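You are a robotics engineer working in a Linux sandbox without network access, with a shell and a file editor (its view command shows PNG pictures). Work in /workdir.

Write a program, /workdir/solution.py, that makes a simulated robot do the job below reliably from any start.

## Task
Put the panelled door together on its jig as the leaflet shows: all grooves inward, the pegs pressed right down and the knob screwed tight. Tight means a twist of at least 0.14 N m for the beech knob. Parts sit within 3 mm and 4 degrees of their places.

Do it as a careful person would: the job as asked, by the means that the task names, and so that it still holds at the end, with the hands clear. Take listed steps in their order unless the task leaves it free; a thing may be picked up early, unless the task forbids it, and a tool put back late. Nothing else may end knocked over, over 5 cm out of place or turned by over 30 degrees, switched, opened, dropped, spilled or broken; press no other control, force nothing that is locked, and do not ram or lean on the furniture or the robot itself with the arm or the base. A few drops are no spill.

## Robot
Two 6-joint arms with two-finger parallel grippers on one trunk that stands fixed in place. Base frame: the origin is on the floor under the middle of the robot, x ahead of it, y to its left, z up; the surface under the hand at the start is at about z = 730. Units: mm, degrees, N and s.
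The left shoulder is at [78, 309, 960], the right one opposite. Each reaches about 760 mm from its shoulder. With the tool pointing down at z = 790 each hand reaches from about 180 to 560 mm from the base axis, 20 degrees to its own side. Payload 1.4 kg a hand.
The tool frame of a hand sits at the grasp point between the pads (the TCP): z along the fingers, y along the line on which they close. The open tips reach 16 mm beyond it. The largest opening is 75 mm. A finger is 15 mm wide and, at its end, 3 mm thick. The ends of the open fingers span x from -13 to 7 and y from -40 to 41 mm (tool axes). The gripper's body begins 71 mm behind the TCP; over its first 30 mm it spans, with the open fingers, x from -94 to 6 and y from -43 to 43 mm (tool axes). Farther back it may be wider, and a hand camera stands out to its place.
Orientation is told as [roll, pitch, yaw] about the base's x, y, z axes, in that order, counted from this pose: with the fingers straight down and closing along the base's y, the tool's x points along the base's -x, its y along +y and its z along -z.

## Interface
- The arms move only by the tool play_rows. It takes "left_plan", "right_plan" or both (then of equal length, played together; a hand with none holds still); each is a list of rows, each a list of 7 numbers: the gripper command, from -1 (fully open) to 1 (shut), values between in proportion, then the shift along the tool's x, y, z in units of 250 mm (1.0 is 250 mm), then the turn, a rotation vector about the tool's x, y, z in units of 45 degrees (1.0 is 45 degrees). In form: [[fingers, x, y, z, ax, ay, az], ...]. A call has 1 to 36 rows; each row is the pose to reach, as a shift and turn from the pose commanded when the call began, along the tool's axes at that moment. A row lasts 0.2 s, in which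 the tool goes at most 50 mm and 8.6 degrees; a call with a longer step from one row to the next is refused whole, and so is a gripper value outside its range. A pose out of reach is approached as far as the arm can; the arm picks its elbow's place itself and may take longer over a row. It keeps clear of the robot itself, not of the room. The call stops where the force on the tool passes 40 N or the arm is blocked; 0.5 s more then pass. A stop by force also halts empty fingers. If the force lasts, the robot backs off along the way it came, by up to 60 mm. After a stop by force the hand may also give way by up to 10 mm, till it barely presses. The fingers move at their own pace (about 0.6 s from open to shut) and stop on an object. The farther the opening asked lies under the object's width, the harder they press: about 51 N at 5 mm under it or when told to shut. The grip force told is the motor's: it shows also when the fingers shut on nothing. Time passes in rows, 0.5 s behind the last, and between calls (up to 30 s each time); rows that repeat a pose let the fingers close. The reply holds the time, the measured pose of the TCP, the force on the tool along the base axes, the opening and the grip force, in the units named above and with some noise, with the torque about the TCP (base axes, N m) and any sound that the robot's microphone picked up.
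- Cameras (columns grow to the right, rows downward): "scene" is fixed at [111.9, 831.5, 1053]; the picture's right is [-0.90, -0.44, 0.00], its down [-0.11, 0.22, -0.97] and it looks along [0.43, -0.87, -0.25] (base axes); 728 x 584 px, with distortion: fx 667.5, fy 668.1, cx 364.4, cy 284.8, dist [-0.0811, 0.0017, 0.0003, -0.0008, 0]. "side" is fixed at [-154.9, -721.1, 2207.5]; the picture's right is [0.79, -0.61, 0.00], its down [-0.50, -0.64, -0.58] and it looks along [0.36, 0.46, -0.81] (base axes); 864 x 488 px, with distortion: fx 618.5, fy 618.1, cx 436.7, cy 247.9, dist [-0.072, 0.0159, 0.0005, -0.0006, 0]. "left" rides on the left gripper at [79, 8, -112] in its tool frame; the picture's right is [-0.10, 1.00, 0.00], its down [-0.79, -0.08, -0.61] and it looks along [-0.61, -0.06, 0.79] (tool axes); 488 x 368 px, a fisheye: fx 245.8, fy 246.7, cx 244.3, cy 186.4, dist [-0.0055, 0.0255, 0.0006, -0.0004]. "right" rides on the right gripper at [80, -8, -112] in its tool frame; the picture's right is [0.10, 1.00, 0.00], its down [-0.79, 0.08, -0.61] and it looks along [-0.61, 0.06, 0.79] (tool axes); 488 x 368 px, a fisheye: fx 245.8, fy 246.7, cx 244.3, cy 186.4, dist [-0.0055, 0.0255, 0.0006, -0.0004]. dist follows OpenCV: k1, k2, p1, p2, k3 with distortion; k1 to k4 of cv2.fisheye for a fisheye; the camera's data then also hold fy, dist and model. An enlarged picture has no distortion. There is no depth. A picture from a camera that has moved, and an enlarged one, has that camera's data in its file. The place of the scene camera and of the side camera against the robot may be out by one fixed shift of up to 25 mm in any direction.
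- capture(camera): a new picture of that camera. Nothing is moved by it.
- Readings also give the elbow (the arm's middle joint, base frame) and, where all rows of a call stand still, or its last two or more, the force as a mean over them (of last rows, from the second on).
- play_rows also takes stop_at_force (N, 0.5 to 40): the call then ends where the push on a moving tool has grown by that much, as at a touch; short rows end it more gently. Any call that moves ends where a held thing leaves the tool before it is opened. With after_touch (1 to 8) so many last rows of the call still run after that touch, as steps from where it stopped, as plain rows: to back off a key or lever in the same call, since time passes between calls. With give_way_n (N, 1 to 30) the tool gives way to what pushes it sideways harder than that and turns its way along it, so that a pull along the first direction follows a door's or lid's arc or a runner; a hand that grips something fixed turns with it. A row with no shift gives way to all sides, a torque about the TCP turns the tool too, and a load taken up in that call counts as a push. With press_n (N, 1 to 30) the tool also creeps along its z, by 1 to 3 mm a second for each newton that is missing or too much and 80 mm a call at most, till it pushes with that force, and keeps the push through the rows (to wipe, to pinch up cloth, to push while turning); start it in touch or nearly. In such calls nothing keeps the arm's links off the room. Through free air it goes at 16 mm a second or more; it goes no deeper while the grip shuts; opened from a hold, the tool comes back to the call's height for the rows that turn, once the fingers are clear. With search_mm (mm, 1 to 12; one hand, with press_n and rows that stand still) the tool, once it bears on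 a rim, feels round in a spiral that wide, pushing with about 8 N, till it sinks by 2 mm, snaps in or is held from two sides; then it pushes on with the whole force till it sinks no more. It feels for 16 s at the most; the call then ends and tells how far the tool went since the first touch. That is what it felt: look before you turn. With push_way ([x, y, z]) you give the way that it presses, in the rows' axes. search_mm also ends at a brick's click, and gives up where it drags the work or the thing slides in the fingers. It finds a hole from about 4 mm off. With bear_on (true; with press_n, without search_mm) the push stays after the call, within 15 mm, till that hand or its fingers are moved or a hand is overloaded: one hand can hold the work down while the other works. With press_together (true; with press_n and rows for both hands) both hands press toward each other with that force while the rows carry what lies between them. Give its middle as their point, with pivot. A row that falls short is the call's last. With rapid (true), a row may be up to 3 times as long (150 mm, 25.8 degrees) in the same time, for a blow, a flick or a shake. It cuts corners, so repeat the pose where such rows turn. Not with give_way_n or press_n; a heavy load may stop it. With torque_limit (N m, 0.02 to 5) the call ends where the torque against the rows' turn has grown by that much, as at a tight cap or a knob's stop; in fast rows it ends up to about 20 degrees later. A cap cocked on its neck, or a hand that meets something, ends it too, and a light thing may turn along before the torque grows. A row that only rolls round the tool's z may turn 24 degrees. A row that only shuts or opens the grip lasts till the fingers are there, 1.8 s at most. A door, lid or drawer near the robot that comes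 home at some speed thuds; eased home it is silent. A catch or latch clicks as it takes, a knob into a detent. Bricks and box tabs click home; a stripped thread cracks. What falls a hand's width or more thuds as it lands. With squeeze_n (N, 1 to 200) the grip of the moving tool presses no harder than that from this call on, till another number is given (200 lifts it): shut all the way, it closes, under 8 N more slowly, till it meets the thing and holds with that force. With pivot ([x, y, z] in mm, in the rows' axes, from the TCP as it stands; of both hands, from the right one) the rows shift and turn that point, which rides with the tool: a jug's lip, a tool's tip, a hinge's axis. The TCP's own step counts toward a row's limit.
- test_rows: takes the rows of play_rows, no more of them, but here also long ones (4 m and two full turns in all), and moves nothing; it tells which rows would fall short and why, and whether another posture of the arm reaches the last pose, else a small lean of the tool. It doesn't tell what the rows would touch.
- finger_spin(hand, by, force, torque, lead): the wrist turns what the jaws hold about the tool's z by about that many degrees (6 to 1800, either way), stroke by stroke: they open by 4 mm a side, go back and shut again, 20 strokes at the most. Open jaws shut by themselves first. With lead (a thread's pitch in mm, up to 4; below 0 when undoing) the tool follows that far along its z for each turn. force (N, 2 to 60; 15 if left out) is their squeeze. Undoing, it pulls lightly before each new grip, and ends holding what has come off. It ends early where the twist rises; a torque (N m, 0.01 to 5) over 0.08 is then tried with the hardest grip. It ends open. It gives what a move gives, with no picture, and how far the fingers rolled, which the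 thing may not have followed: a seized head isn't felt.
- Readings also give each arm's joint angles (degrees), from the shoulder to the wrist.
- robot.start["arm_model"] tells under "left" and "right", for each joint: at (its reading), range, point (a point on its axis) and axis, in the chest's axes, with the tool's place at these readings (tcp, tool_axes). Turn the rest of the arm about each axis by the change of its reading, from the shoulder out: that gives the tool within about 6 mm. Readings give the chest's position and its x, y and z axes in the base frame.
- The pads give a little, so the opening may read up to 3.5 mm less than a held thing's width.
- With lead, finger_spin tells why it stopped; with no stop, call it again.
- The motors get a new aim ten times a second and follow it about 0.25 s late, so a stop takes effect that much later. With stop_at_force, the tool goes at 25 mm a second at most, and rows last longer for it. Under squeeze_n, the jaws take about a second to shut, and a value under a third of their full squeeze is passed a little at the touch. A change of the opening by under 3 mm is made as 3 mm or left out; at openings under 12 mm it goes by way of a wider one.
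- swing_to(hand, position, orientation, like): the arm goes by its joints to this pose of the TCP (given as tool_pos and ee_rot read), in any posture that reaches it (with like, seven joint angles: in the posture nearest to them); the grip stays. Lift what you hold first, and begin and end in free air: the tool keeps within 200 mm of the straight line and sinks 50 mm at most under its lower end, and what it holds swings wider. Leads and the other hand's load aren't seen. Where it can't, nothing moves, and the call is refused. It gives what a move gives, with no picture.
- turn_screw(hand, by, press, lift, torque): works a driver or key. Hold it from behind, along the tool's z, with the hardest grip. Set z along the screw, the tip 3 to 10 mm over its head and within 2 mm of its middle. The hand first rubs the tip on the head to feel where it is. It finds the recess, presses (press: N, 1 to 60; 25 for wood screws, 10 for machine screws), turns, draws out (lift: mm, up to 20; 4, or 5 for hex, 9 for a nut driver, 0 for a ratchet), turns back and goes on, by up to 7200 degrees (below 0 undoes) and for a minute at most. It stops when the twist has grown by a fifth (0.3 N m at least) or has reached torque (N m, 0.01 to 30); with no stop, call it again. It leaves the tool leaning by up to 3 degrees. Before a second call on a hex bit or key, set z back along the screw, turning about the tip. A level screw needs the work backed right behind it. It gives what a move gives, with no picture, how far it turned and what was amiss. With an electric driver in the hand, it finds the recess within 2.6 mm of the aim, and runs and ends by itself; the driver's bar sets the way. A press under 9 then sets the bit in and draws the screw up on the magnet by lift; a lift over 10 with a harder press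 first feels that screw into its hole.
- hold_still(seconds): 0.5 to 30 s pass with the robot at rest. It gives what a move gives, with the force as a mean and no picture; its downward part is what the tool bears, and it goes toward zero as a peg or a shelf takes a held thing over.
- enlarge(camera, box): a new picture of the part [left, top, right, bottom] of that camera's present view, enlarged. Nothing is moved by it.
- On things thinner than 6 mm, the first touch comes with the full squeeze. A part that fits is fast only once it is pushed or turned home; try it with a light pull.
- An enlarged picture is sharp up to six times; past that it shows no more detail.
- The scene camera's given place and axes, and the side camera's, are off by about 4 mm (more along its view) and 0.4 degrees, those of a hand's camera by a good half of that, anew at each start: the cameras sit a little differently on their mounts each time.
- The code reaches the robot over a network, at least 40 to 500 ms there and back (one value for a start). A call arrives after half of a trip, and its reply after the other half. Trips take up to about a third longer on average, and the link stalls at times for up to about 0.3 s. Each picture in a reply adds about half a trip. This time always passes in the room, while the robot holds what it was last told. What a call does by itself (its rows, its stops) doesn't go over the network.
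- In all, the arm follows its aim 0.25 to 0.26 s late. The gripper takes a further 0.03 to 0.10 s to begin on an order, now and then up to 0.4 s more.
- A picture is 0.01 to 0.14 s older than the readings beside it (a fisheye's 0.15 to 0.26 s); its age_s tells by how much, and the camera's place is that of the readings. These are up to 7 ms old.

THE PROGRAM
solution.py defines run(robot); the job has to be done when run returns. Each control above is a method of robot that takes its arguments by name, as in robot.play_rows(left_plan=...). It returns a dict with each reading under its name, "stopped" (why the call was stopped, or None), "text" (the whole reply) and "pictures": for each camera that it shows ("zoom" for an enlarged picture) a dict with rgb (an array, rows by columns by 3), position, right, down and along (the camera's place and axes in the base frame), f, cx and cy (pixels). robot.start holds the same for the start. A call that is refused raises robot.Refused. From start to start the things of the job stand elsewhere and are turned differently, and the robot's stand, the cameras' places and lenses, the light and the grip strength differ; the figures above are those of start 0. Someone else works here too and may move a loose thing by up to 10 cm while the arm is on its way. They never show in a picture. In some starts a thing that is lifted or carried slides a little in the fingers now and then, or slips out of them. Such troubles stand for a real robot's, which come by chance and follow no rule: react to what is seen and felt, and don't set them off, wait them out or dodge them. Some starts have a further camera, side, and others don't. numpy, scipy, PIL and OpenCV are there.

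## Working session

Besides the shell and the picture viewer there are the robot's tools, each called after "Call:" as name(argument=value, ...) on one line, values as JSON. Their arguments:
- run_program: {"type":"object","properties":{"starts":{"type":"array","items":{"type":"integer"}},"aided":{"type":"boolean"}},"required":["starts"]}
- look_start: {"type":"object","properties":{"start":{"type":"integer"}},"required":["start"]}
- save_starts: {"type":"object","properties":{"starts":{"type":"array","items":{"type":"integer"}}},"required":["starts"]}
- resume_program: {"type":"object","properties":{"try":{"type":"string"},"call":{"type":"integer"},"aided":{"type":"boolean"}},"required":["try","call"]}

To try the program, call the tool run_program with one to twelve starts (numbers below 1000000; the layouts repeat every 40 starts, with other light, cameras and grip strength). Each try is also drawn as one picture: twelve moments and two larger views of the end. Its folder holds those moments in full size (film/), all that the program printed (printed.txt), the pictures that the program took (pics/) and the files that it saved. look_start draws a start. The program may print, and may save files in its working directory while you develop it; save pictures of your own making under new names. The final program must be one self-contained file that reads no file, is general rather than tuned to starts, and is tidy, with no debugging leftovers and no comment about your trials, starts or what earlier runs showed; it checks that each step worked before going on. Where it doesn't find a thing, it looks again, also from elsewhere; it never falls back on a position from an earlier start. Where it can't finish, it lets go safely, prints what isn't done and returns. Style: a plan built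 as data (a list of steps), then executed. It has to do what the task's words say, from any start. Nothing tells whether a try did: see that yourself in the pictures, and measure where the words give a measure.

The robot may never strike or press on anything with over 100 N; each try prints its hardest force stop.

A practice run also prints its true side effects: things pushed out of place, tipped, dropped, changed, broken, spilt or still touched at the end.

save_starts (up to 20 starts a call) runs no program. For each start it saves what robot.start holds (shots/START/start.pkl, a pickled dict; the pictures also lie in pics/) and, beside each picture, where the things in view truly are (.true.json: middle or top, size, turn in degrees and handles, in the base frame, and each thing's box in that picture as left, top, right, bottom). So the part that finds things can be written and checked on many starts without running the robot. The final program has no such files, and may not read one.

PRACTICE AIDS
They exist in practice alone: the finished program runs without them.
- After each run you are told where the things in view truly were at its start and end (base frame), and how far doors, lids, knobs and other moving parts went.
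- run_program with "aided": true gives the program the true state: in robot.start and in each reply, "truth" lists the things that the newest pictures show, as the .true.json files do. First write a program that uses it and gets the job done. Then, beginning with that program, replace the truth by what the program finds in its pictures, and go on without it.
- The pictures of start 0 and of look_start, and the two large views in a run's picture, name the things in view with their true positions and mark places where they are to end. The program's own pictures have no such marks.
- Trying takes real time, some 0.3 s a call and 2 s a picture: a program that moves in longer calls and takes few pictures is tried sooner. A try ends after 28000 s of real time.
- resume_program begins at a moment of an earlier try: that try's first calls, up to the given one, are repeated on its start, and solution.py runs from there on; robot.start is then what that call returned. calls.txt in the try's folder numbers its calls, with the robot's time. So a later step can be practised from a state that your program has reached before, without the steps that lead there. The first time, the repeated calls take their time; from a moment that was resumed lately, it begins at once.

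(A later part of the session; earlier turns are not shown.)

Call:
run_program(starts=[382,383,384,385,386,387,388,389,390,391,392,393])

```text
start 382: the program ran to its end; ended at 1973 s after 821 calls; force stops 0; side effects: none; picture: runs/070_start382/film.png
truly, at the start (base frame, mm): knob stile middle [632.0, 5.0, 766.0], turned -90.0 degrees; end rail middle [547.0, 227.0, 760.0], turned -90.0 degrees; end rail middle [547.0, 367.0, 760.0], turned -90.0 degrees; middle rail middle [547.0, 297.0, 760.0], turned -90.0 degrees; long muntin middle [409.0, 295.0, 760.0], turned -90.0 degrees; short muntin middle [347.0, 275.0, 760.0], turned -90.0 degrees; long panel middle [613.0, -280.0, 759.0], turned -90.0 degrees; short panel middle [437.0, -227.0, 759.0], turned -90.0 degrees; long panel middle [526.0, -280.0, 759.0], turned -90.0 degrees; short panel middle [437.0, -344.0, 759.0], turned -90.0 degrees; walnut peg middle [357.0, -200.0, 769.0], turned -90.0 degrees; walnut peg middle [357.0, -238.0, 769.0], turned -90.0 degrees; walnut peg middle [357.0, -276.0, 769.0], turned -90.0 degrees; walnut peg middle [357.0, -314.0, 769.0], turned -90.0 degrees; beech knob middle [357.0, -367.0, 765.0], turned -90.0 degrees; door jig board middle [485.0, 5.0, 747.0], turned -90.0 degrees
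truly, at the end (base frame, mm): knob stile middle [392.0, 4.0, 766.0], turned -90.0 degrees; end rail middle [474.0, -135.0, 760.0], turned -90.0 degrees; end rail middle [474.0, 145.0, 760.0], turned 90.0 degrees; middle rail middle [474.0, 31.0, 760.0], turned -90.0 degrees; long muntin middle [474.0, -51.0, 760.0], turned -90.0 degrees; short muntin middle [474.0, 87.0, 760.0], turned -90.0 degrees; long panel middle [436.0, -51.0, 759.0], turned -90.0 degrees; short panel middle [512.0, 87.0, 759.0], turned -90.0 degrees; long panel middle [512.0, -51.0, 759.0], turned -90.0 degrees; short panel middle [436.0, 87.0, 759.0], turned 90.0 degrees; walnut peg middle [552.0, 143.0, 770.0], turned -42.0 degrees; walnut peg middle [395.0, -134.0, 770.0], turned -75.0 degrees; walnut peg middle [552.0, -133.0, 770.0], turned 42.0 degrees; walnut peg middle [396.0, 142.0, 770.0], turned -149.0 degrees; beech knob middle [392.0, 30.0, 785.0], turned 65.0 degrees
The knob is tight: the wrist reads 0.28 N m.
The door is put together.

start 383: the program ran to its end; ended at 1721 s after 759 calls; force stops 0; side effects: none; picture: runs/070_start383/film.png
truly, at the start (base frame, mm): knob stile middle [532.0, -45.0, 766.0], turned -90.0 degrees; end rail middle [447.0, 177.0, 760.0], turned -90.0 degrees; end rail middle [447.0, 317.0, 760.0], turned -90.0 degrees; middle rail middle [447.0, 247.0, 760.0], turned -90.0 degrees; long muntin middle [309.0, 245.0, 760.0], turned -90.0 degrees; short muntin middle [247.0, 225.0, 760.0], turned -90.0 degrees; long panel middle [513.0, -330.0, 759.0], turned -90.0 degrees; short panel middle [337.0, -277.0, 759.0], turned -90.0 degrees; long panel middle [426.0, -330.0, 759.0], turned -90.0 degrees; short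 panel middle [337.0, -394.0, 759.0], turned -90.0 degrees; walnut peg middle [257.0, -250.0, 769.0], turned -90.0 degrees; walnut peg middle [257.0, -288.0, 769.0], turned -90.0 degrees; walnut peg middle [257.0, -326.0, 769.0], turned -90.0 degrees; walnut peg middle [257.0, -364.0, 769.0], turned -90.0 degrees; beech knob middle [257.0, -417.0, 765.0], turned -90.0 degrees; door jig board middle [385.0, -45.0, 747.0], turned -90.0 degrees
truly, at the end (base frame, mm): knob stile middle [292.0, -45.0, 766.0], turned -90.0 degrees; end rail middle [373.0, -185.0, 760.0], turned -90.0 degrees; end rail middle [374.0, 95.0, 760.0], turned 90.0 degrees; middle rail middle [373.0, -19.0, 760.0], turned -90.0 degrees; long muntin middle [374.0, -101.0, 760.0], turned -90.0 degrees; short muntin middle [374.0, 37.0, 760.0], turned -90.0 degrees; long panel middle [336.0, -101.0, 759.0], turned 90.0 degrees; short panel middle [336.0, 37.0, 759.0], turned -90.0 degrees; long panel middle [412.0, -101.0, 759.0], turned 90.0 degrees; short panel middle [412.0, 37.0, 759.0], turned 90.0 degrees; walnut peg middle [452.0, 93.0, 770.0], turned 60.0 degrees; walnut peg middle [295.0, -183.0, 770.0], turned -60.0 degrees; walnut peg middle [451.0, -183.0, 770.0], turned -75.0 degrees; walnut peg middle [296.0, 93.0, 770.0], turned 79.0 degrees; beech knob middle [292.0, -19.0, 785.0], turned 8.0 degrees
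left peg of the knob stile: the peg slipped out of the fingers. Trying again.
The knob is tight: the wrist reads 0.24 N m.
The door is put together.

start 384: the program ran to its end; ended at 2361 s after 868 calls; force stops 0; side effects: none; picture: runs/070_start384/film.png
truly, at the start (base frame, mm): knob stile middle [632.0, -45.0, 766.0], turned -90.0 degrees; end rail middle [547.0, 177.0, 760.0], turned -90.0 degrees; end rail middle [547.0, 317.0, 760.0], turned -90.0 degrees; middle rail middle [547.0, 247.0, 760.0], turned -90.0 degrees; long muntin middle [409.0, 245.0, 760.0], turned -90.0 degrees; short muntin middle [347.0, 225.0, 760.0], turned -90.0 degrees; long panel middle [613.0, -330.0, 759.0], turned -90.0 degrees; short panel middle [437.0, -277.0, 759.0], turned -90.0 degrees; long panel middle [526.0, -330.0, 759.0], turned -90.0 degrees; short panel middle [437.0, -394.0, 759.0], turned -90.0 degrees; walnut peg middle [357.0, -250.0, 769.0], turned -90.0 degrees; walnut peg middle [357.0, -288.0, 769.0], turned -90.0 degrees; walnut peg middle [357.0, -326.0, 769.0], turned -90.0 degrees; walnut peg middle [357.0, -364.0, 769.0], turned -90.0 degrees; beech knob middle [357.0, -417.0, 765.0], turned -90.0 degrees
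truly, at the end (base frame, mm): knob stile middle [392.0, -45.0, 766.0], turned -90.0 degrees; end rail middle [473.0, -185.0, 760.0], turned -90.0 degrees; end rail middle [474.0, 95.0, 760.0], turned 90.0 degrees; middle rail middle [473.0, -19.0, 760.0], turned -90.0 degrees; long muntin middle [474.0, -101.0, 760.0], turned -90.0 degrees; short muntin middle [474.0, 37.0, 760.0], turned -90.0 degrees; long panel middle [435.0, -101.0, 759.0], turned -90.0 degrees; short panel middle [436.0, 37.0, 759.0], turned -90.0 degrees; long panel middle [512.0, -101.0, 759.0], turned 90.0 degrees; short panel middle [512.0, 37.0, 759.0], turned 90.0 degrees; walnut peg middle [552.0, 93.0, 770.0], turned 45.0 degrees; walnut peg middle [396.0, 93.0, 770.0], turned 75.0 degrees; walnut peg middle [551.0, -183.0, 770.0], turned 27.0 degrees; walnut peg middle [395.0, -183.0, 770.0], turned -61.0 degrees; beech knob middle [392.0, -19.0, 785.0], turned 30.0 degrees
The knob is tight: the wrist reads 0.25 N m.
The door is put together.

start 385: the program ran to its end; ended at 1695 s after 733 calls; force stops 0; side effects: none; picture: runs/070_start385/film.png
truly, at the start (base frame, mm): knob stile middle [582.0, 105.0, 766.0], turned -90.0 degrees; end rail middle [497.0, 327.0, 760.0], turned -90.0 degrees; end rail middle [497.0, 467.0, 760.0], turned -90.0 degrees; middle rail middle [497.0, 397.0, 760.0], turned -90.0 degrees; long muntin middle [359.0, 395.0, 760.0], turned -90.0 degrees; short muntin middle [297.0, 375.0, 760.0], turned -90.0 degrees; long panel middle [563.0, -180.0, 759.0], turned -90.0 degrees; short panel middle [387.0, -127.0, 759.0], turned -90.0 degrees; long panel middle [476.0, -180.0, 759.0], turned -90.0 degrees; short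 panel middle [387.0, -244.0, 759.0], turned -90.0 degrees; walnut peg middle [307.0, -100.0, 769.0], turned -90.0 degrees; walnut peg middle [307.0, -138.0, 769.0], turned -90.0 degrees; walnut peg middle [307.0, -176.0, 769.0], turned -90.0 degrees; walnut peg middle [307.0, -214.0, 769.0], turned -90.0 degrees; beech knob middle [307.0, -267.0, 765.0], turned -90.0 degrees; door jig board middle [435.0, 105.0, 747.0], turned -90.0 degrees
truly, at the end (base frame, mm): knob stile middle [342.0, 106.0, 766.0], turned -90.0 degrees; end rail middle [424.0, -35.0, 760.0], turned -90.0 degrees; end rail middle [424.0, 245.0, 760.0], turned 90.0 degrees; middle rail middle [424.0, 131.0, 760.0], turned -90.0 degrees; long muntin middle [424.0, 49.0, 760.0], turned 90.0 degrees; short muntin middle [425.0, 187.0, 760.0], turned 90.0 degrees; long panel middle [385.0, 49.0, 759.0], turned 90.0 degrees; short panel middle [463.0, 187.0, 759.0], turned -90.0 degrees; long panel middle [462.0, 49.0, 759.0], turned -90.0 degrees; short panel middle [386.0, 187.0, 759.0], turned 90.0 degrees; walnut peg middle [345.0, 244.0, 770.0], turned -150.0 degrees; walnut peg middle [502.0, 243.0, 770.0], turned 150.0 degrees; walnut peg middle [502.0, -33.0, 770.0], turned 169.0 degrees; walnut peg middle [345.0, -32.0, 770.0], turned -60.0 degrees; beech knob middle [342.0, 132.0, 785.0], turned -149.0 degrees; door jig board middle [435.0, 105.0, 747.0], turned -90.0 degrees
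The knob is tight: the wrist reads 0.25 N m.
The door is put together.

start 386: the program ran to its end; ended at 1818 s after 760 calls; force stops 0; side effects: none; picture: runs/070_start386/film.png
truly, at the start (base frame, mm): knob stile middle [582.0, 5.0, 766.0], turned -90.0 degrees; end rail middle [497.0, 227.0, 760.0], turned -90.0 degrees; end rail middle [497.0, 367.0, 760.0], turned -90.0 degrees; middle rail middle [497.0, 297.0, 760.0], turned -90.0 degrees; long muntin middle [359.0, 295.0, 760.0], turned -90.0 degrees; short muntin middle [297.0, 275.0, 760.0], turned -90.0 degrees; long panel middle [563.0, -280.0, 759.0], turned -90.0 degrees; short panel middle [387.0, -227.0, 759.0], turned -90.0 degrees; long panel middle [476.0, -280.0, 759.0], turned -90.0 degrees; short panel middle [387.0, -344.0, 759.0], turned -90.0 degrees; walnut peg middle [307.0, -200.0, 769.0], turned -90.0 degrees; walnut peg middle [307.0, -238.0, 769.0], turned -90.0 degrees; walnut peg middle [307.0, -276.0, 769.0], turned -90.0 degrees; walnut peg middle [307.0, -314.0, 769.0], turned -90.0 degrees; beech knob middle [307.0, -367.0, 765.0], turned -90.0 degrees; door jig board middle [435.0, 5.0, 747.0], turned -90.0 degrees
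truly, at the end (base frame, mm): knob stile middle [343.0, 5.0, 766.0], turned -90.0 degrees; end rail middle [424.0, -135.0, 760.0], turned -90.0 degrees; end rail middle [424.0, 145.0, 760.0], turned 90.0 degrees; middle rail middle [424.0, 31.0, 760.0], turned -90.0 degrees; long muntin middle [424.0, -51.0, 760.0], turned -90.0 degrees; short muntin middle [424.0, 87.0, 760.0], turned -90.0 degrees; long panel middle [385.0, -51.0, 759.0], turned 90.0 degrees; short panel middle [386.0, 87.0, 759.0], turned -90.0 degrees; long panel middle [462.0, -51.0, 759.0], turned 90.0 degrees; short panel middle [462.0, 87.0, 759.0], turned 90.0 degrees; walnut peg middle [502.0, 143.0, 770.0], turned -33.0 degrees; walnut peg middle [345.0, -133.0, 770.0], turned -75.0 degrees; walnut peg middle [346.0, 143.0, 770.0], turned -148.0 degrees; walnut peg middle [502.0, -133.0, 770.0], turned -179.0 degrees; beech knob middle [343.0, 31.0, 785.0], turned -89.0 degrees
The knob is tight: the wrist reads 0.28 N m.
The door is put together.

start 387: the program ran to its end; ended at 2112 s after 771 calls; force stops 1, the hardest at 1121 N; side effects: door peg1 on the floor; picture: runs/070_start387/film.png
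truly, at the start (base frame, mm): knob stile middle [582.0, 105.0, 766.0], turned -90.0 degrees; end rail middle [497.0, 327.0, 760.0], turned -90.0 degrees; end rail middle [497.0, 467.0, 760.0], turned -90.0 degrees; middle rail middle [497.0, 397.0, 760.0], turned -90.0 degrees; long muntin middle [359.0, 395.0, 760.0], turned -90.0 degrees; short muntin middle [297.0, 375.0, 760.0], turned -90.0 degrees; long panel middle [563.0, -180.0, 759.0], turned -90.0 degrees; short panel middle [387.0, -127.0, 759.0], turned -90.0 degrees; long panel middle [476.0, -180.0, 759.0], turned -90.0 degrees; short panel middle [387.0, -244.0, 759.0], turned -90.0 degrees; walnut peg middle [307.0, -100.0, 769.0], turned -90.0 degrees; walnut peg middle [307.0, -138.0, 769.0], turned -90.0 degrees; walnut peg middle [307.0, -176.0, 769.0], turned -90.0 degrees; walnut peg middle [307.0, -214.0, 769.0], turned -90.0 degrees; beech knob middle [307.0, -267.0, 765.0], turned -90.0 degrees; door jig board middle [435.0, 105.0, 747.0], turned -90.0 degrees
truly, at the end (base frame, mm): knob stile middle [332.0, 100.0, 766.0], turned -91.0 degrees; end rail middle [410.0, -40.0, 760.0], turned -91.0 degrees; end rail middle [416.0, 240.0, 760.0], turned 90.0 degrees; middle rail middle [414.0, 126.0, 760.0], turned -91.0 degrees; long muntin middle [415.0, 43.0, 760.0], turned 90.0 degrees; short muntin middle [416.0, 182.0, 760.0], turned 89.0 degrees; long panel middle [374.0, 43.0, 759.0], turned 90.0 degrees; short panel middle [454.0, 181.0, 759.0], turned -91.0 degrees; long panel middle [453.0, 43.0, 759.0], turned -91.0 degrees; short panel middle [377.0, 182.0, 759.0], turned -91.0 degrees; walnut peg middle [338.0, 238.0, 770.0], turned 44.0 degrees; walnut peg middle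 [1873.0, -17.0, 5.0], turned 142.0 degrees; walnut peg middle [300.0, -180.0, 769.0], turned -92.0 degrees; walnut peg middle [299.0, -218.0, 769.0], turned -93.0 degrees; beech knob middle [300.0, -271.0, 765.0], turned -90.0 degrees; door jig board middle [429.0, 100.0, 747.0], turned -90.0 degrees
left peg of the hinge stile: the left arm was stopped in row 1 (left hand): the force on the tool passed its limit at 1121 N (the readings are from after the stop); the commanded pose is now the measured one. Trying again.
left peg of the hinge stile: the peg was not found. Trying again.
left peg of the hinge stile: the peg was not found. Trying again.
left peg of the hinge stile: the peg was not found. Trying again.
left peg of the hinge stile: the peg was not found. Trying again.
left peg of the hinge stile: the peg was not found. Trying again.
left peg of the hinge stile: the peg was not found. Trying again.
Stopped: the peg was not found. Not done: left peg of the hinge stile; right peg of the knob stile; right peg of the hinge stile; knob on its stud; knob screwed tight; squaring the door; check of the door.

start 388: the program ran to its end; ended at 1954 s after 705 calls; force stops 0; side effects: none; picture: runs/070_start388/film.png
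truly, at the start (base frame, mm): knob stile middle [582.0, 5.0, 766.0], turned -90.0 degrees; end rail middle [497.0, 227.0, 760.0], turned -90.0 degrees; end rail middle [497.0, 367.0, 760.0], turned -90.0 degrees; middle rail middle [497.0, 297.0, 760.0], turned -90.0 degrees; long muntin middle [359.0, 295.0, 760.0], turned -90.0 degrees; short muntin middle [297.0, 275.0, 760.0], turned -90.0 degrees; long panel middle [563.0, -280.0, 759.0], turned -90.0 degrees; short panel middle [387.0, -227.0, 759.0], turned -90.0 degrees; long panel middle [476.0, -280.0, 759.0], turned -90.0 degrees; short panel middle [387.0, -344.0, 759.0], turned -90.0 degrees; walnut peg middle [307.0, -200.0, 769.0], turned -90.0 degrees; walnut peg middle [307.0, -238.0, 769.0], turned -90.0 degrees; walnut peg middle [307.0, -276.0, 769.0], turned -90.0 degrees; walnut peg middle [307.0, -314.0, 769.0], turned -90.0 degrees; beech knob middle [307.0, -367.0, 765.0], turned -90.0 degrees; door jig board middle [435.0, 5.0, 747.0], turned -90.0 degrees
truly, at the end (base frame, mm): knob stile middle [342.0, 6.0, 766.0], turned -90.0 degrees; end rail middle [423.0, -135.0, 760.0], turned -90.0 degrees; end rail middle [424.0, 145.0, 760.0], turned 90.0 degrees; middle rail middle [423.0, 32.0, 760.0], turned -90.0 degrees; long muntin middle [424.0, -51.0, 760.0], turned 90.0 degrees; short muntin middle [424.0, 87.0, 760.0], turned -90.0 degrees; long panel middle [386.0, -50.0, 759.0], turned 90.0 degrees; short panel middle [462.0, 87.0, 759.0], turned -90.0 degrees; long panel middle [462.0, -51.0, 759.0], turned -90.0 degrees; short panel middle [386.0, 88.0, 759.0], turned 90.0 degrees; walnut peg middle [502.0, 143.0, 770.0], turned -29.0 degrees; walnut peg middle [346.0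, 144.0, 770.0], turned -165.0 degrees; walnut peg middle [501.0, -133.0, 770.0], turned 30.0 degrees; walnut peg middle [345.0, -132.0, 770.0], turned -60.0 degrees; beech knob middle [342.0, 32.0, 785.0], turned 35.0 degrees
The knob is tight: the wrist reads 0.25 N m.
The door is put together.

start 389: the program ran to its end; ended at 1821 s after 720 calls; force stops 0; side effects: none; picture: runs/070_start389/film.png
truly, at the start (base frame, mm): knob stile middle [582.0, 55.0, 766.0], turned -90.0 degrees; end rail middle [497.0, 277.0, 760.0], turned -90.0 degrees; end rail middle [497.0, 417.0, 760.0], turned -90.0 degrees; middle rail middle [497.0, 347.0, 760.0], turned -90.0 degrees; long muntin middle [359.0, 345.0, 760.0], turned -90.0 degrees; short muntin middle [297.0, 325.0, 760.0], turned -90.0 degrees; long panel middle [563.0, -230.0, 759.0], turned -90.0 degrees; short panel middle [387.0, -177.0, 759.0], turned -90.0 degrees; long panel middle [476.0, -230.0, 759.0], turned -90.0 degrees; short panel middle [387.0, -294.0, 759.0], turned -90.0 degrees; walnut peg middle [307.0, -150.0, 769.0], turned -90.0 degrees; walnut peg middle [307.0, -188.0, 769.0], turned -90.0 degrees; walnut peg middle [307.0, -226.0, 769.0], turned -90.0 degrees; walnut peg middle [307.0, -264.0, 769.0], turned -90.0 degrees; beech knob middle [307.0, -317.0, 765.0], turned -90.0 degrees; door jig board middle [435.0, 55.0, 747.0], turned -90.0 degrees
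truly, at the end (base frame, mm): knob stile middle [342.0, 55.0, 766.0], turned -90.0 degrees; end rail middle [424.0, -85.0, 760.0], turned -90.0 degrees; end rail middle [424.0, 195.0, 760.0], turned 90.0 degrees; middle rail middle [424.0, 81.0, 760.0], turned -90.0 degrees; long muntin middle [423.0, -1.0, 760.0], turned 90.0 degrees; short muntin middle [424.0, 137.0, 760.0], turned 90.0 degrees; long panel middle [385.0, 0.0, 759.0], turned 90.0 degrees; short panel middle [463.0, 137.0, 759.0], turned -90.0 degrees; long panel middle [461.0, -1.0, 759.0], turned -90.0 degrees; short panel middle [386.0, 137.0, 759.0], turned 90.0 degrees; walnut peg middle [346.0, 193.0, 770.0], turned 60.0 degrees; walnut peg middle [502.0, 192.0, 770.0], turned -35.0 degrees; walnut peg middle [345.0, -83.0, 770.0], turned -75.0 degrees; walnut peg middle [502.0, -84.0, 770.0], turned 30.0 degrees; beech knob middle [342.0, 81.0, 785.0], turned -138.0 degrees
long muntin: the long muntin slipped out of the fingers. Trying again.
short muntin: the short muntin slipped out of the fingers. Trying again.
short muntin: the short muntin slipped out of the fingers. Trying again.
short muntin: the short muntin slipped out of the fingers. Trying again.
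The knob is tight: the wrist reads 0.38 N m.
The door is put together.

start 390: the program ran to its end; ended at 1589 s after 660 calls; force stops 0; side effects: none; picture: runs/070_start390/film.png
truly, at the start (base frame, mm): knob stile middle [532.0, 105.0, 766.0], turned -90.0 degrees; end rail middle [447.0, 327.0, 760.0], turned -90.0 degrees; end rail middle [447.0, 467.0, 760.0], turned -90.0 degrees; middle rail middle [447.0, 397.0, 760.0], turned -90.0 degrees; long muntin middle [309.0, 395.0, 760.0], turned -90.0 degrees; short muntin middle [247.0, 375.0, 760.0], turned -90.0 degrees; long panel middle [513.0, -180.0, 759.0], turned -90.0 degrees; short panel middle [337.0, -127.0, 759.0], turned -90.0 degrees; long panel middle [426.0, -180.0, 759.0], turned -90.0 degrees; short panel middle [337.0, -244.0, 759.0], turned -90.0 degrees; walnut peg middle [257.0, -100.0, 769.0], turned -90.0 degrees; walnut peg middle [257.0, -138.0, 769.0], turned -90.0 degrees; walnut peg middle [257.0, -176.0, 769.0], turned -90.0 degrees; walnut peg middle [257.0, -214.0, 769.0], turned -90.0 degrees; beech knob middle [257.0, -267.0, 765.0], turned -90.0 degrees; door jig board middle [385.0, 105.0, 747.0], turned -90.0 degrees
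truly, at the end (base frame, mm): knob stile middle [293.0, 105.0, 766.0], turned -90.0 degrees; end rail middle [374.0, -35.0, 760.0], turned -90.0 degrees; end rail middle [374.0, 245.0, 760.0], turned 90.0 degrees; middle rail middle [374.0, 131.0, 760.0], turned -90.0 degrees; long muntin middle [374.0, 49.0, 760.0], turned 90.0 degrees; short muntin middle [374.0, 187.0, 760.0], turned 90.0 degrees; long panel middle [335.0, 49.0, 759.0], turned -90.0 degrees; short panel middle [413.0, 187.0, 759.0], turned -90.0 degrees; long panel middle [413.0, 48.0, 759.0], turned -90.0 degrees; short panel middle [335.0, 187.0, 759.0], turned -90.0 degrees; walnut peg middle [296.0, 243.0, 770.0], turned -102.0 degrees; walnut peg middle [452.0, 243.0, 770.0], turned -149.0 degrees; walnut peg middle [295.0, -33.0, 770.0], turned -75.0 degrees; walnut peg middle [452.0, -33.0, 770.0], turned 15.0 degrees; beech knob middle [293.0, 131.0, 785.0], turned -151.0 degrees; door jig board middle [385.0, 105.0, 747.0], turned -90.0 degrees
left end rail: the end rail slipped out of the fingers. Trying again.
The knob is tight: the wrist reads 0.26 N m.
The door is put together.

start 391: the program ran to its end; ended at 1556 s after 699 calls; force stops 0; side effects: none; picture: runs/070_start391/film.png
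truly, at the start (base frame, mm): knob stile middle [582.0, 105.0, 766.0], turned -90.0 degrees; end rail middle [497.0, 327.0, 760.0], turned -90.0 degrees; end rail middle [497.0, 467.0, 760.0], turned -90.0 degrees; middle rail middle [497.0, 397.0, 760.0], turned -90.0 degrees; long muntin middle [359.0, 395.0, 760.0], turned -90.0 degrees; short muntin middle [297.0, 375.0, 760.0], turned -90.0 degrees; long panel middle [563.0, -180.0, 759.0], turned -90.0 degrees; short panel middle [387.0, -127.0, 759.0], turned -90.0 degrees; long panel middle [476.0, -180.0, 759.0], turned -90.0 degrees; short panel middle [387.0, -244.0, 759.0], turned -90.0 degrees; walnut peg middle [307.0, -100.0, 769.0], turned -90.0 degrees; walnut peg middle [307.0, -138.0, 769.0], turned -90.0 degrees; walnut peg middle [307.0, -176.0, 769.0], turned -90.0 degrees; walnut peg middle [307.0, -214.0, 769.0], turned -90.0 degrees; beech knob middle [307.0, -267.0, 765.0], turned -90.0 degrees; door jig board middle [435.0, 105.0, 747.0], turned -90.0 degrees
truly, at the end (base frame, mm): knob stile middle [342.0, 105.0, 766.0], turned -90.0 degrees; end rail middle [424.0, -35.0, 760.0], turned -90.0 degrees; end rail middle [424.0, 245.0, 760.0], turned 90.0 degrees; middle rail middle [424.0, 131.0, 760.0], turned -90.0 degrees; long muntin middle [424.0, 50.0, 760.0], turned 90.0 degrees; short muntin middle [424.0, 188.0, 760.0], turned 90.0 degrees; long panel middle [385.0, 50.0, 759.0], turned 90.0 degrees; short panel middle [462.0, 188.0, 759.0], turned -90.0 degrees; long panel middle [462.0, 49.0, 759.0], turned -90.0 degrees; short panel middle [386.0, 188.0, 759.0], turned 90.0 degrees; walnut peg middle [345.0, 243.0, 770.0], turned -136.0 degrees; walnut peg middle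 [502.0, 243.0, 770.0], turned -75.0 degrees; walnut peg middle [502.0, -33.0, 770.0], turned 32.0 degrees; walnut peg middle [346.0, -33.0, 770.0], turned -60.0 degrees; beech knob middle [342.0, 131.0, 785.0], turned 74.0 degrees; door jig board middle [435.0, 105.0, 747.0], turned -90.0 degrees
The knob is tight: the wrist reads 0.26 N m.
The door is put together.

start 392: the program ran to its end; ended at 1887 s after 822 calls; force stops 0; side effects: none; picture: runs/070_start392/film.png
truly, at the start (base frame, mm): knob stile middle [632.0, 5.0, 766.0], turned -90.0 degrees; end rail middle [547.0, 227.0, 760.0], turned -90.0 degrees; end rail middle [547.0, 367.0, 760.0], turned -90.0 degrees; middle rail middle [547.0, 297.0, 760.0], turned -90.0 degrees; long muntin middle [409.0, 295.0, 760.0], turned -90.0 degrees; short muntin middle [347.0, 275.0, 760.0], turned -90.0 degrees; long panel middle [613.0, -280.0, 759.0], turned -90.0 degrees; short panel middle [437.0, -227.0, 759.0], turned -90.0 degrees; long panel middle [526.0, -280.0, 759.0], turned -90.0 degrees; short panel middle [437.0, -344.0, 759.0], turned -90.0 degrees; walnut peg middle [357.0, -200.0, 769.0], turned -90.0 degrees; walnut peg middle [357.0, -238.0, 769.0], turned -90.0 degrees; walnut peg middle [357.0, -276.0, 769.0], turned -90.0 degrees; walnut peg middle [357.0, -314.0, 769.0], turned -90.0 degrees; beech knob middle [357.0, -367.0, 765.0], turned -90.0 degrees; door jig board middle [485.0, 5.0, 747.0], turned -90.0 degrees
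truly, at the end (base frame, mm): knob stile middle [392.0, 5.0, 766.0], turned -90.0 degrees; end rail middle [473.0, -135.0, 760.0], turned -90.0 degrees; end rail middle [474.0, 145.0, 760.0], turned 90.0 degrees; middle rail middle [473.0, 31.0, 760.0], turned -90.0 degrees; long muntin middle [474.0, -51.0, 760.0], turned 90.0 degrees; short muntin middle [474.0, 87.0, 760.0], turned -90.0 degrees; long panel middle [436.0, -51.0, 759.0], turned -90.0 degrees; short panel middle [512.0, 87.0, 759.0], turned 90.0 degrees; long panel middle [512.0, -51.0, 759.0], turned -90.0 degrees; short panel middle [436.0, 87.0, 759.0], turned 90.0 degrees; walnut peg middle [552.0, 143.0, 770.0], turned 80.0 degrees; walnut peg middle [552.0, -133.0, 770.0], turned 163.0 degrees; walnut peg middle [396.0, 143.0, 770.0], turned -147.0 degrees; walnut peg middle [395.0, -133.0, 770.0], turned -60.0 degrees; beech knob middle [392.0, 31.0, 785.0], turned -117.0 degrees
The knob is tight: the wrist reads 0.24 N m.
The door is put together.

start 393: the program ran to its end; ended at 1862 s after 743 calls; force stops 0; side effects: none; picture: runs/070_start393/film.png
truly, at the start (base frame, mm): knob stile middle [632.0, 105.0, 766.0], turned -90.0 degrees; end rail middle [547.0, 327.0, 760.0], turned -90.0 degrees; end rail middle [547.0, 467.0, 760.0], turned -90.0 degrees; middle rail middle [547.0, 397.0, 760.0], turned -90.0 degrees; long muntin middle [409.0, 395.0, 760.0], turned -90.0 degrees; short muntin middle [347.0, 375.0, 760.0], turned -90.0 degrees; long panel middle [613.0, -180.0, 759.0], turned -90.0 degrees; short panel middle [437.0, -127.0, 759.0], turned -90.0 degrees; long panel middle [526.0, -180.0, 759.0], turned -90.0 degrees; short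 panel middle [437.0, -244.0, 759.0], turned -90.0 degrees; walnut peg middle [357.0, -100.0, 769.0], turned -90.0 degrees; walnut peg middle [357.0, -138.0, 769.0], turned -90.0 degrees; walnut peg middle [357.0, -176.0, 769.0], turned -90.0 degrees; walnut peg middle [357.0, -214.0, 769.0], turned -90.0 degrees; beech knob middle [357.0, -267.0, 765.0], turned -90.0 degrees
truly, at the end (base frame, mm): knob stile middle [393.0, 105.0, 766.0], turned -90.0 degrees; end rail middle [473.0, -35.0, 760.0], turned -90.0 degrees; end rail middle [474.0, 245.0, 760.0], turned 90.0 degrees; middle rail middle [474.0, 131.0, 760.0], turned -90.0 degrees; long muntin middle [474.0, 49.0, 760.0], turned 90.0 degrees; short muntin middle [474.0, 187.0, 760.0], turned 90.0 degrees; long panel middle [435.0, 50.0, 759.0], turned -90.0 degrees; short panel middle [512.0, 187.0, 759.0], turned 90.0 degrees; long panel middle [512.0, 49.0, 759.0], turned -90.0 degrees; short panel middle [436.0, 187.0, 759.0], turned 90.0 degrees; walnut peg middle [396.0, 243.0, 770.0], turned 61.0 degrees; walnut peg middle [552.0, 242.0, 770.0], turned -55.0 degrees; walnut peg middle [551.0, -34.0, 770.0], turned 166.0 degrees; walnut peg middle [395.0, -33.0, 770.0], turned -106.0 degrees; beech knob middle [393.0, 131.0, 785.0], turned -11.0 degrees
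The knob is tight: the wrist reads 0.25 N m.
The door is put together.
```

```bash
cd /workdir; ls runs/070_start387 | tr '\n' ' '; head -3 runs/070_start387/calls.txt | cut -c1-200; grep -n -i 'stop\|1121' runs/070_start387/calls.txt | cut -c1-250 | head; wc -l runs/070_start387/calls.txt
```

```text
calls.txt film film.png pics printed.txt solution.py 1 0.1 s capture
2 0.4 s capture
3 0.6 s capture
771 runs/070_start387/calls.txt
```

View /workdir/runs/070_start387/film.png

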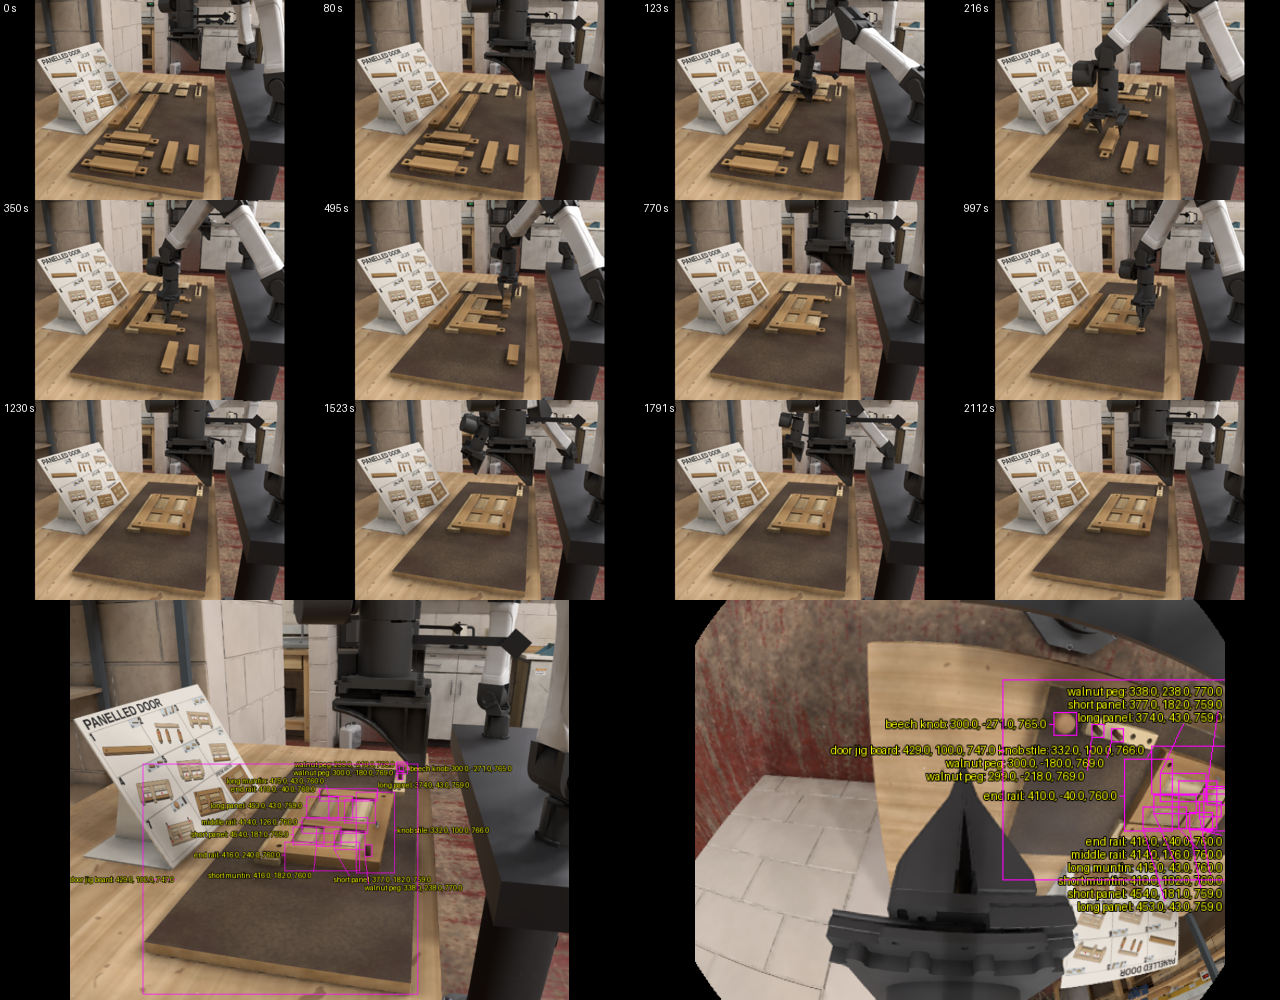

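```bash
cd /workdir; md5sum solution.py dev/core.py; cat runs/070_start387/printed.txt | head -50; ls runs/070_start387; ls runs/070_start387/pics | wc -l; awk '$2>950 && $2<1300' runs/070_start387/calls.txt | head -200
```

```text
2389a82096fd25052a845e8a72bd586a  solution.py
2389a82096fd25052a845e8a72bd586a  dev/core.py
left peg of the hinge stile: the left arm was stopped in row 1 (left hand): the force on the tool passed its limit at 1121 N (the readings are from after the stop); the commanded pose is now the measured one. Trying again.
left peg of the hinge stile: the peg was not found. Trying again.
left peg of the hinge stile: the peg was not found. Trying again.
left peg of the hinge stile: the peg was not found. Trying again.
left peg of the hinge stile: the peg was not found. Trying again.
left peg of the hinge stile: the peg was not found. Trying again.
left peg of the hinge stile: the peg was not found. Trying again.
Stopped: the peg was not found. Not done: left peg of the hinge stile; right peg of the knob stile; right peg of the hinge stile; knob on its stud; knob screwed tight; squaring the door; check of the door.
calls.txt
film
film.png
pics
printed.txt
solution.py
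548
421 950.6 s play_rows
422 952.2 s play_rows
423 954.1 s play_rows
424 956.8 s play_rows
425 957.1 s capture
426 958.6 s play_rows
427 963.9 s play_rows
428 964.0 s capture
429 968.1 s play_rows
430 970.4 s play_rows
431 972.0 s play_rows
432 973.9 s play_rows
433 975.8 s play_rows
434 977.6 s play_rows
435 979.7 s play_rows
436 982.4 s play_rows
437 982.5 s capture
438 984.1 s play_rows
439 989.6 s play_rows
440 989.7 s capture
441 993.6 s play_rows
442 995.6 s play_rows
443 997.3 s play_rows
444 998.9 s play_rows
445 1001.6 s play_rows
446 1001.7 s capture
447 1004.6 s play_rows
448 1010.0 s play_rows
449 1010.2 s capture
450 1014.0 s play_rows
451 1015.3 s play_rows
452 1017.3 s play_rows
453 1017.5 s capture
454 1025.6 s play_rows
455 1025.8 s capture
456 1029.0 s play_rows
457 1029.1 s capture
458 1032.4 s play_rows
459 1035.2 s play_rows
460 1035.4 s capture
461 1038.7 s play_rows
462 1038.8 s capture
463 1042.2 s play_rows
464 1042.3 s capture
465 1046.4 s play_rows
466 1046.6 s capture
467 1048.1 s play_rows
468 1049.4 s play_rows
469 1051.7 s play_rows
470 1051.8 s capture
471 1055.1 s play_rows
472 1063.0 s play_rows
473 1063.8 s play_rows
474 1064.0 s capture
475 1068.2 s play_rows
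476 1071.0 s play_rows
477 1072.3 s play_rows
478 1074.3 s play_rows
479 1074.5 s capture
480 1082.3 s play_rows
481 1082.5 s capture
482 1085.3 s play_rows
483 1085.5 s capture
484 1085.7 s enlarge
485 1087.6 s play_rows
486 1090.1 s play_rows
487 1093.6 s play_rows
488 1095.4 s play_rows
489 1097.3 s play_rows
490 1099.2 s play_rows
491 1100.9 s play_rows
492 1102.1 s play_rows
493 1104.6 s play_rows
494 1104.7 s capture
495 1105.0 s enlarge
496 1106.8 s play_rows
497 1109.2 s play_rows
498 1111.1 s play_rows
499 1113.0 s play_rows
500 1114.8 s play_rows
501 1116.7 s play_rows
502 1118.3 s play_rows
503 1120.4 s play_rows
504 1120.5 s capture
505 1120.7 s enlarge
506 1123.7 s play_rows
507 1129.9 s play_rows
508 1130.0 s capture
509 1134.2 s play_rows
510 1137.0 s play_rows
511 1139.8 s play_rows
512 1140.7 s play_rows
513 1141.7 s swing_to
514 1147.8 s play_rows
515 1148.0 s capture
516 1152.3 s play_rows
517 1152.5 s capture
518 1154.7 s play_rows
519 1158.7 s play_rows
520 1158.9 s capture
521 1167.1 s play_rows
522 1168.2 s play_rows
523 1169.1 s swing_to
524 1174.5 s play_rows
525 1174.7 s capture
526 1182.7 s play_rows
527 1182.9 s capture
528 1190.6 s play_rows
529 1190.8 s capture
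530 1196.9 s play_rows
531 1197.0 s capture
532 1205.6 s play_rows
533 1211.9 s play_rows
534 1212.1 s capture
535 1218.3 s play_rows
536 1218.4 s capture
537 1225.8 s play_rows
538 1230.0 s play_rows
539 1230.2 s capture
540 1236.7 s play_rows
541 1236.8 s capture
542 1244.3 s play_rows
543 1244.5 s capture
544 1250.8 s play_rows
545 1251.0 s capture
546 1260.7 s play_rows
547 1265.0 s play_rows
548 1265.1 s capture
549 1271.5 s play_rows
550 1271.7 s capture
551 1278.8 s play_rows
552 1278.9 s capture
553 1285.3 s play_rows
554 1285.5 s capture
555 1292.3 s play_rows
556 1292.4 s capture
557 1297.0 s play_rows
558 1297.2 s capture
```

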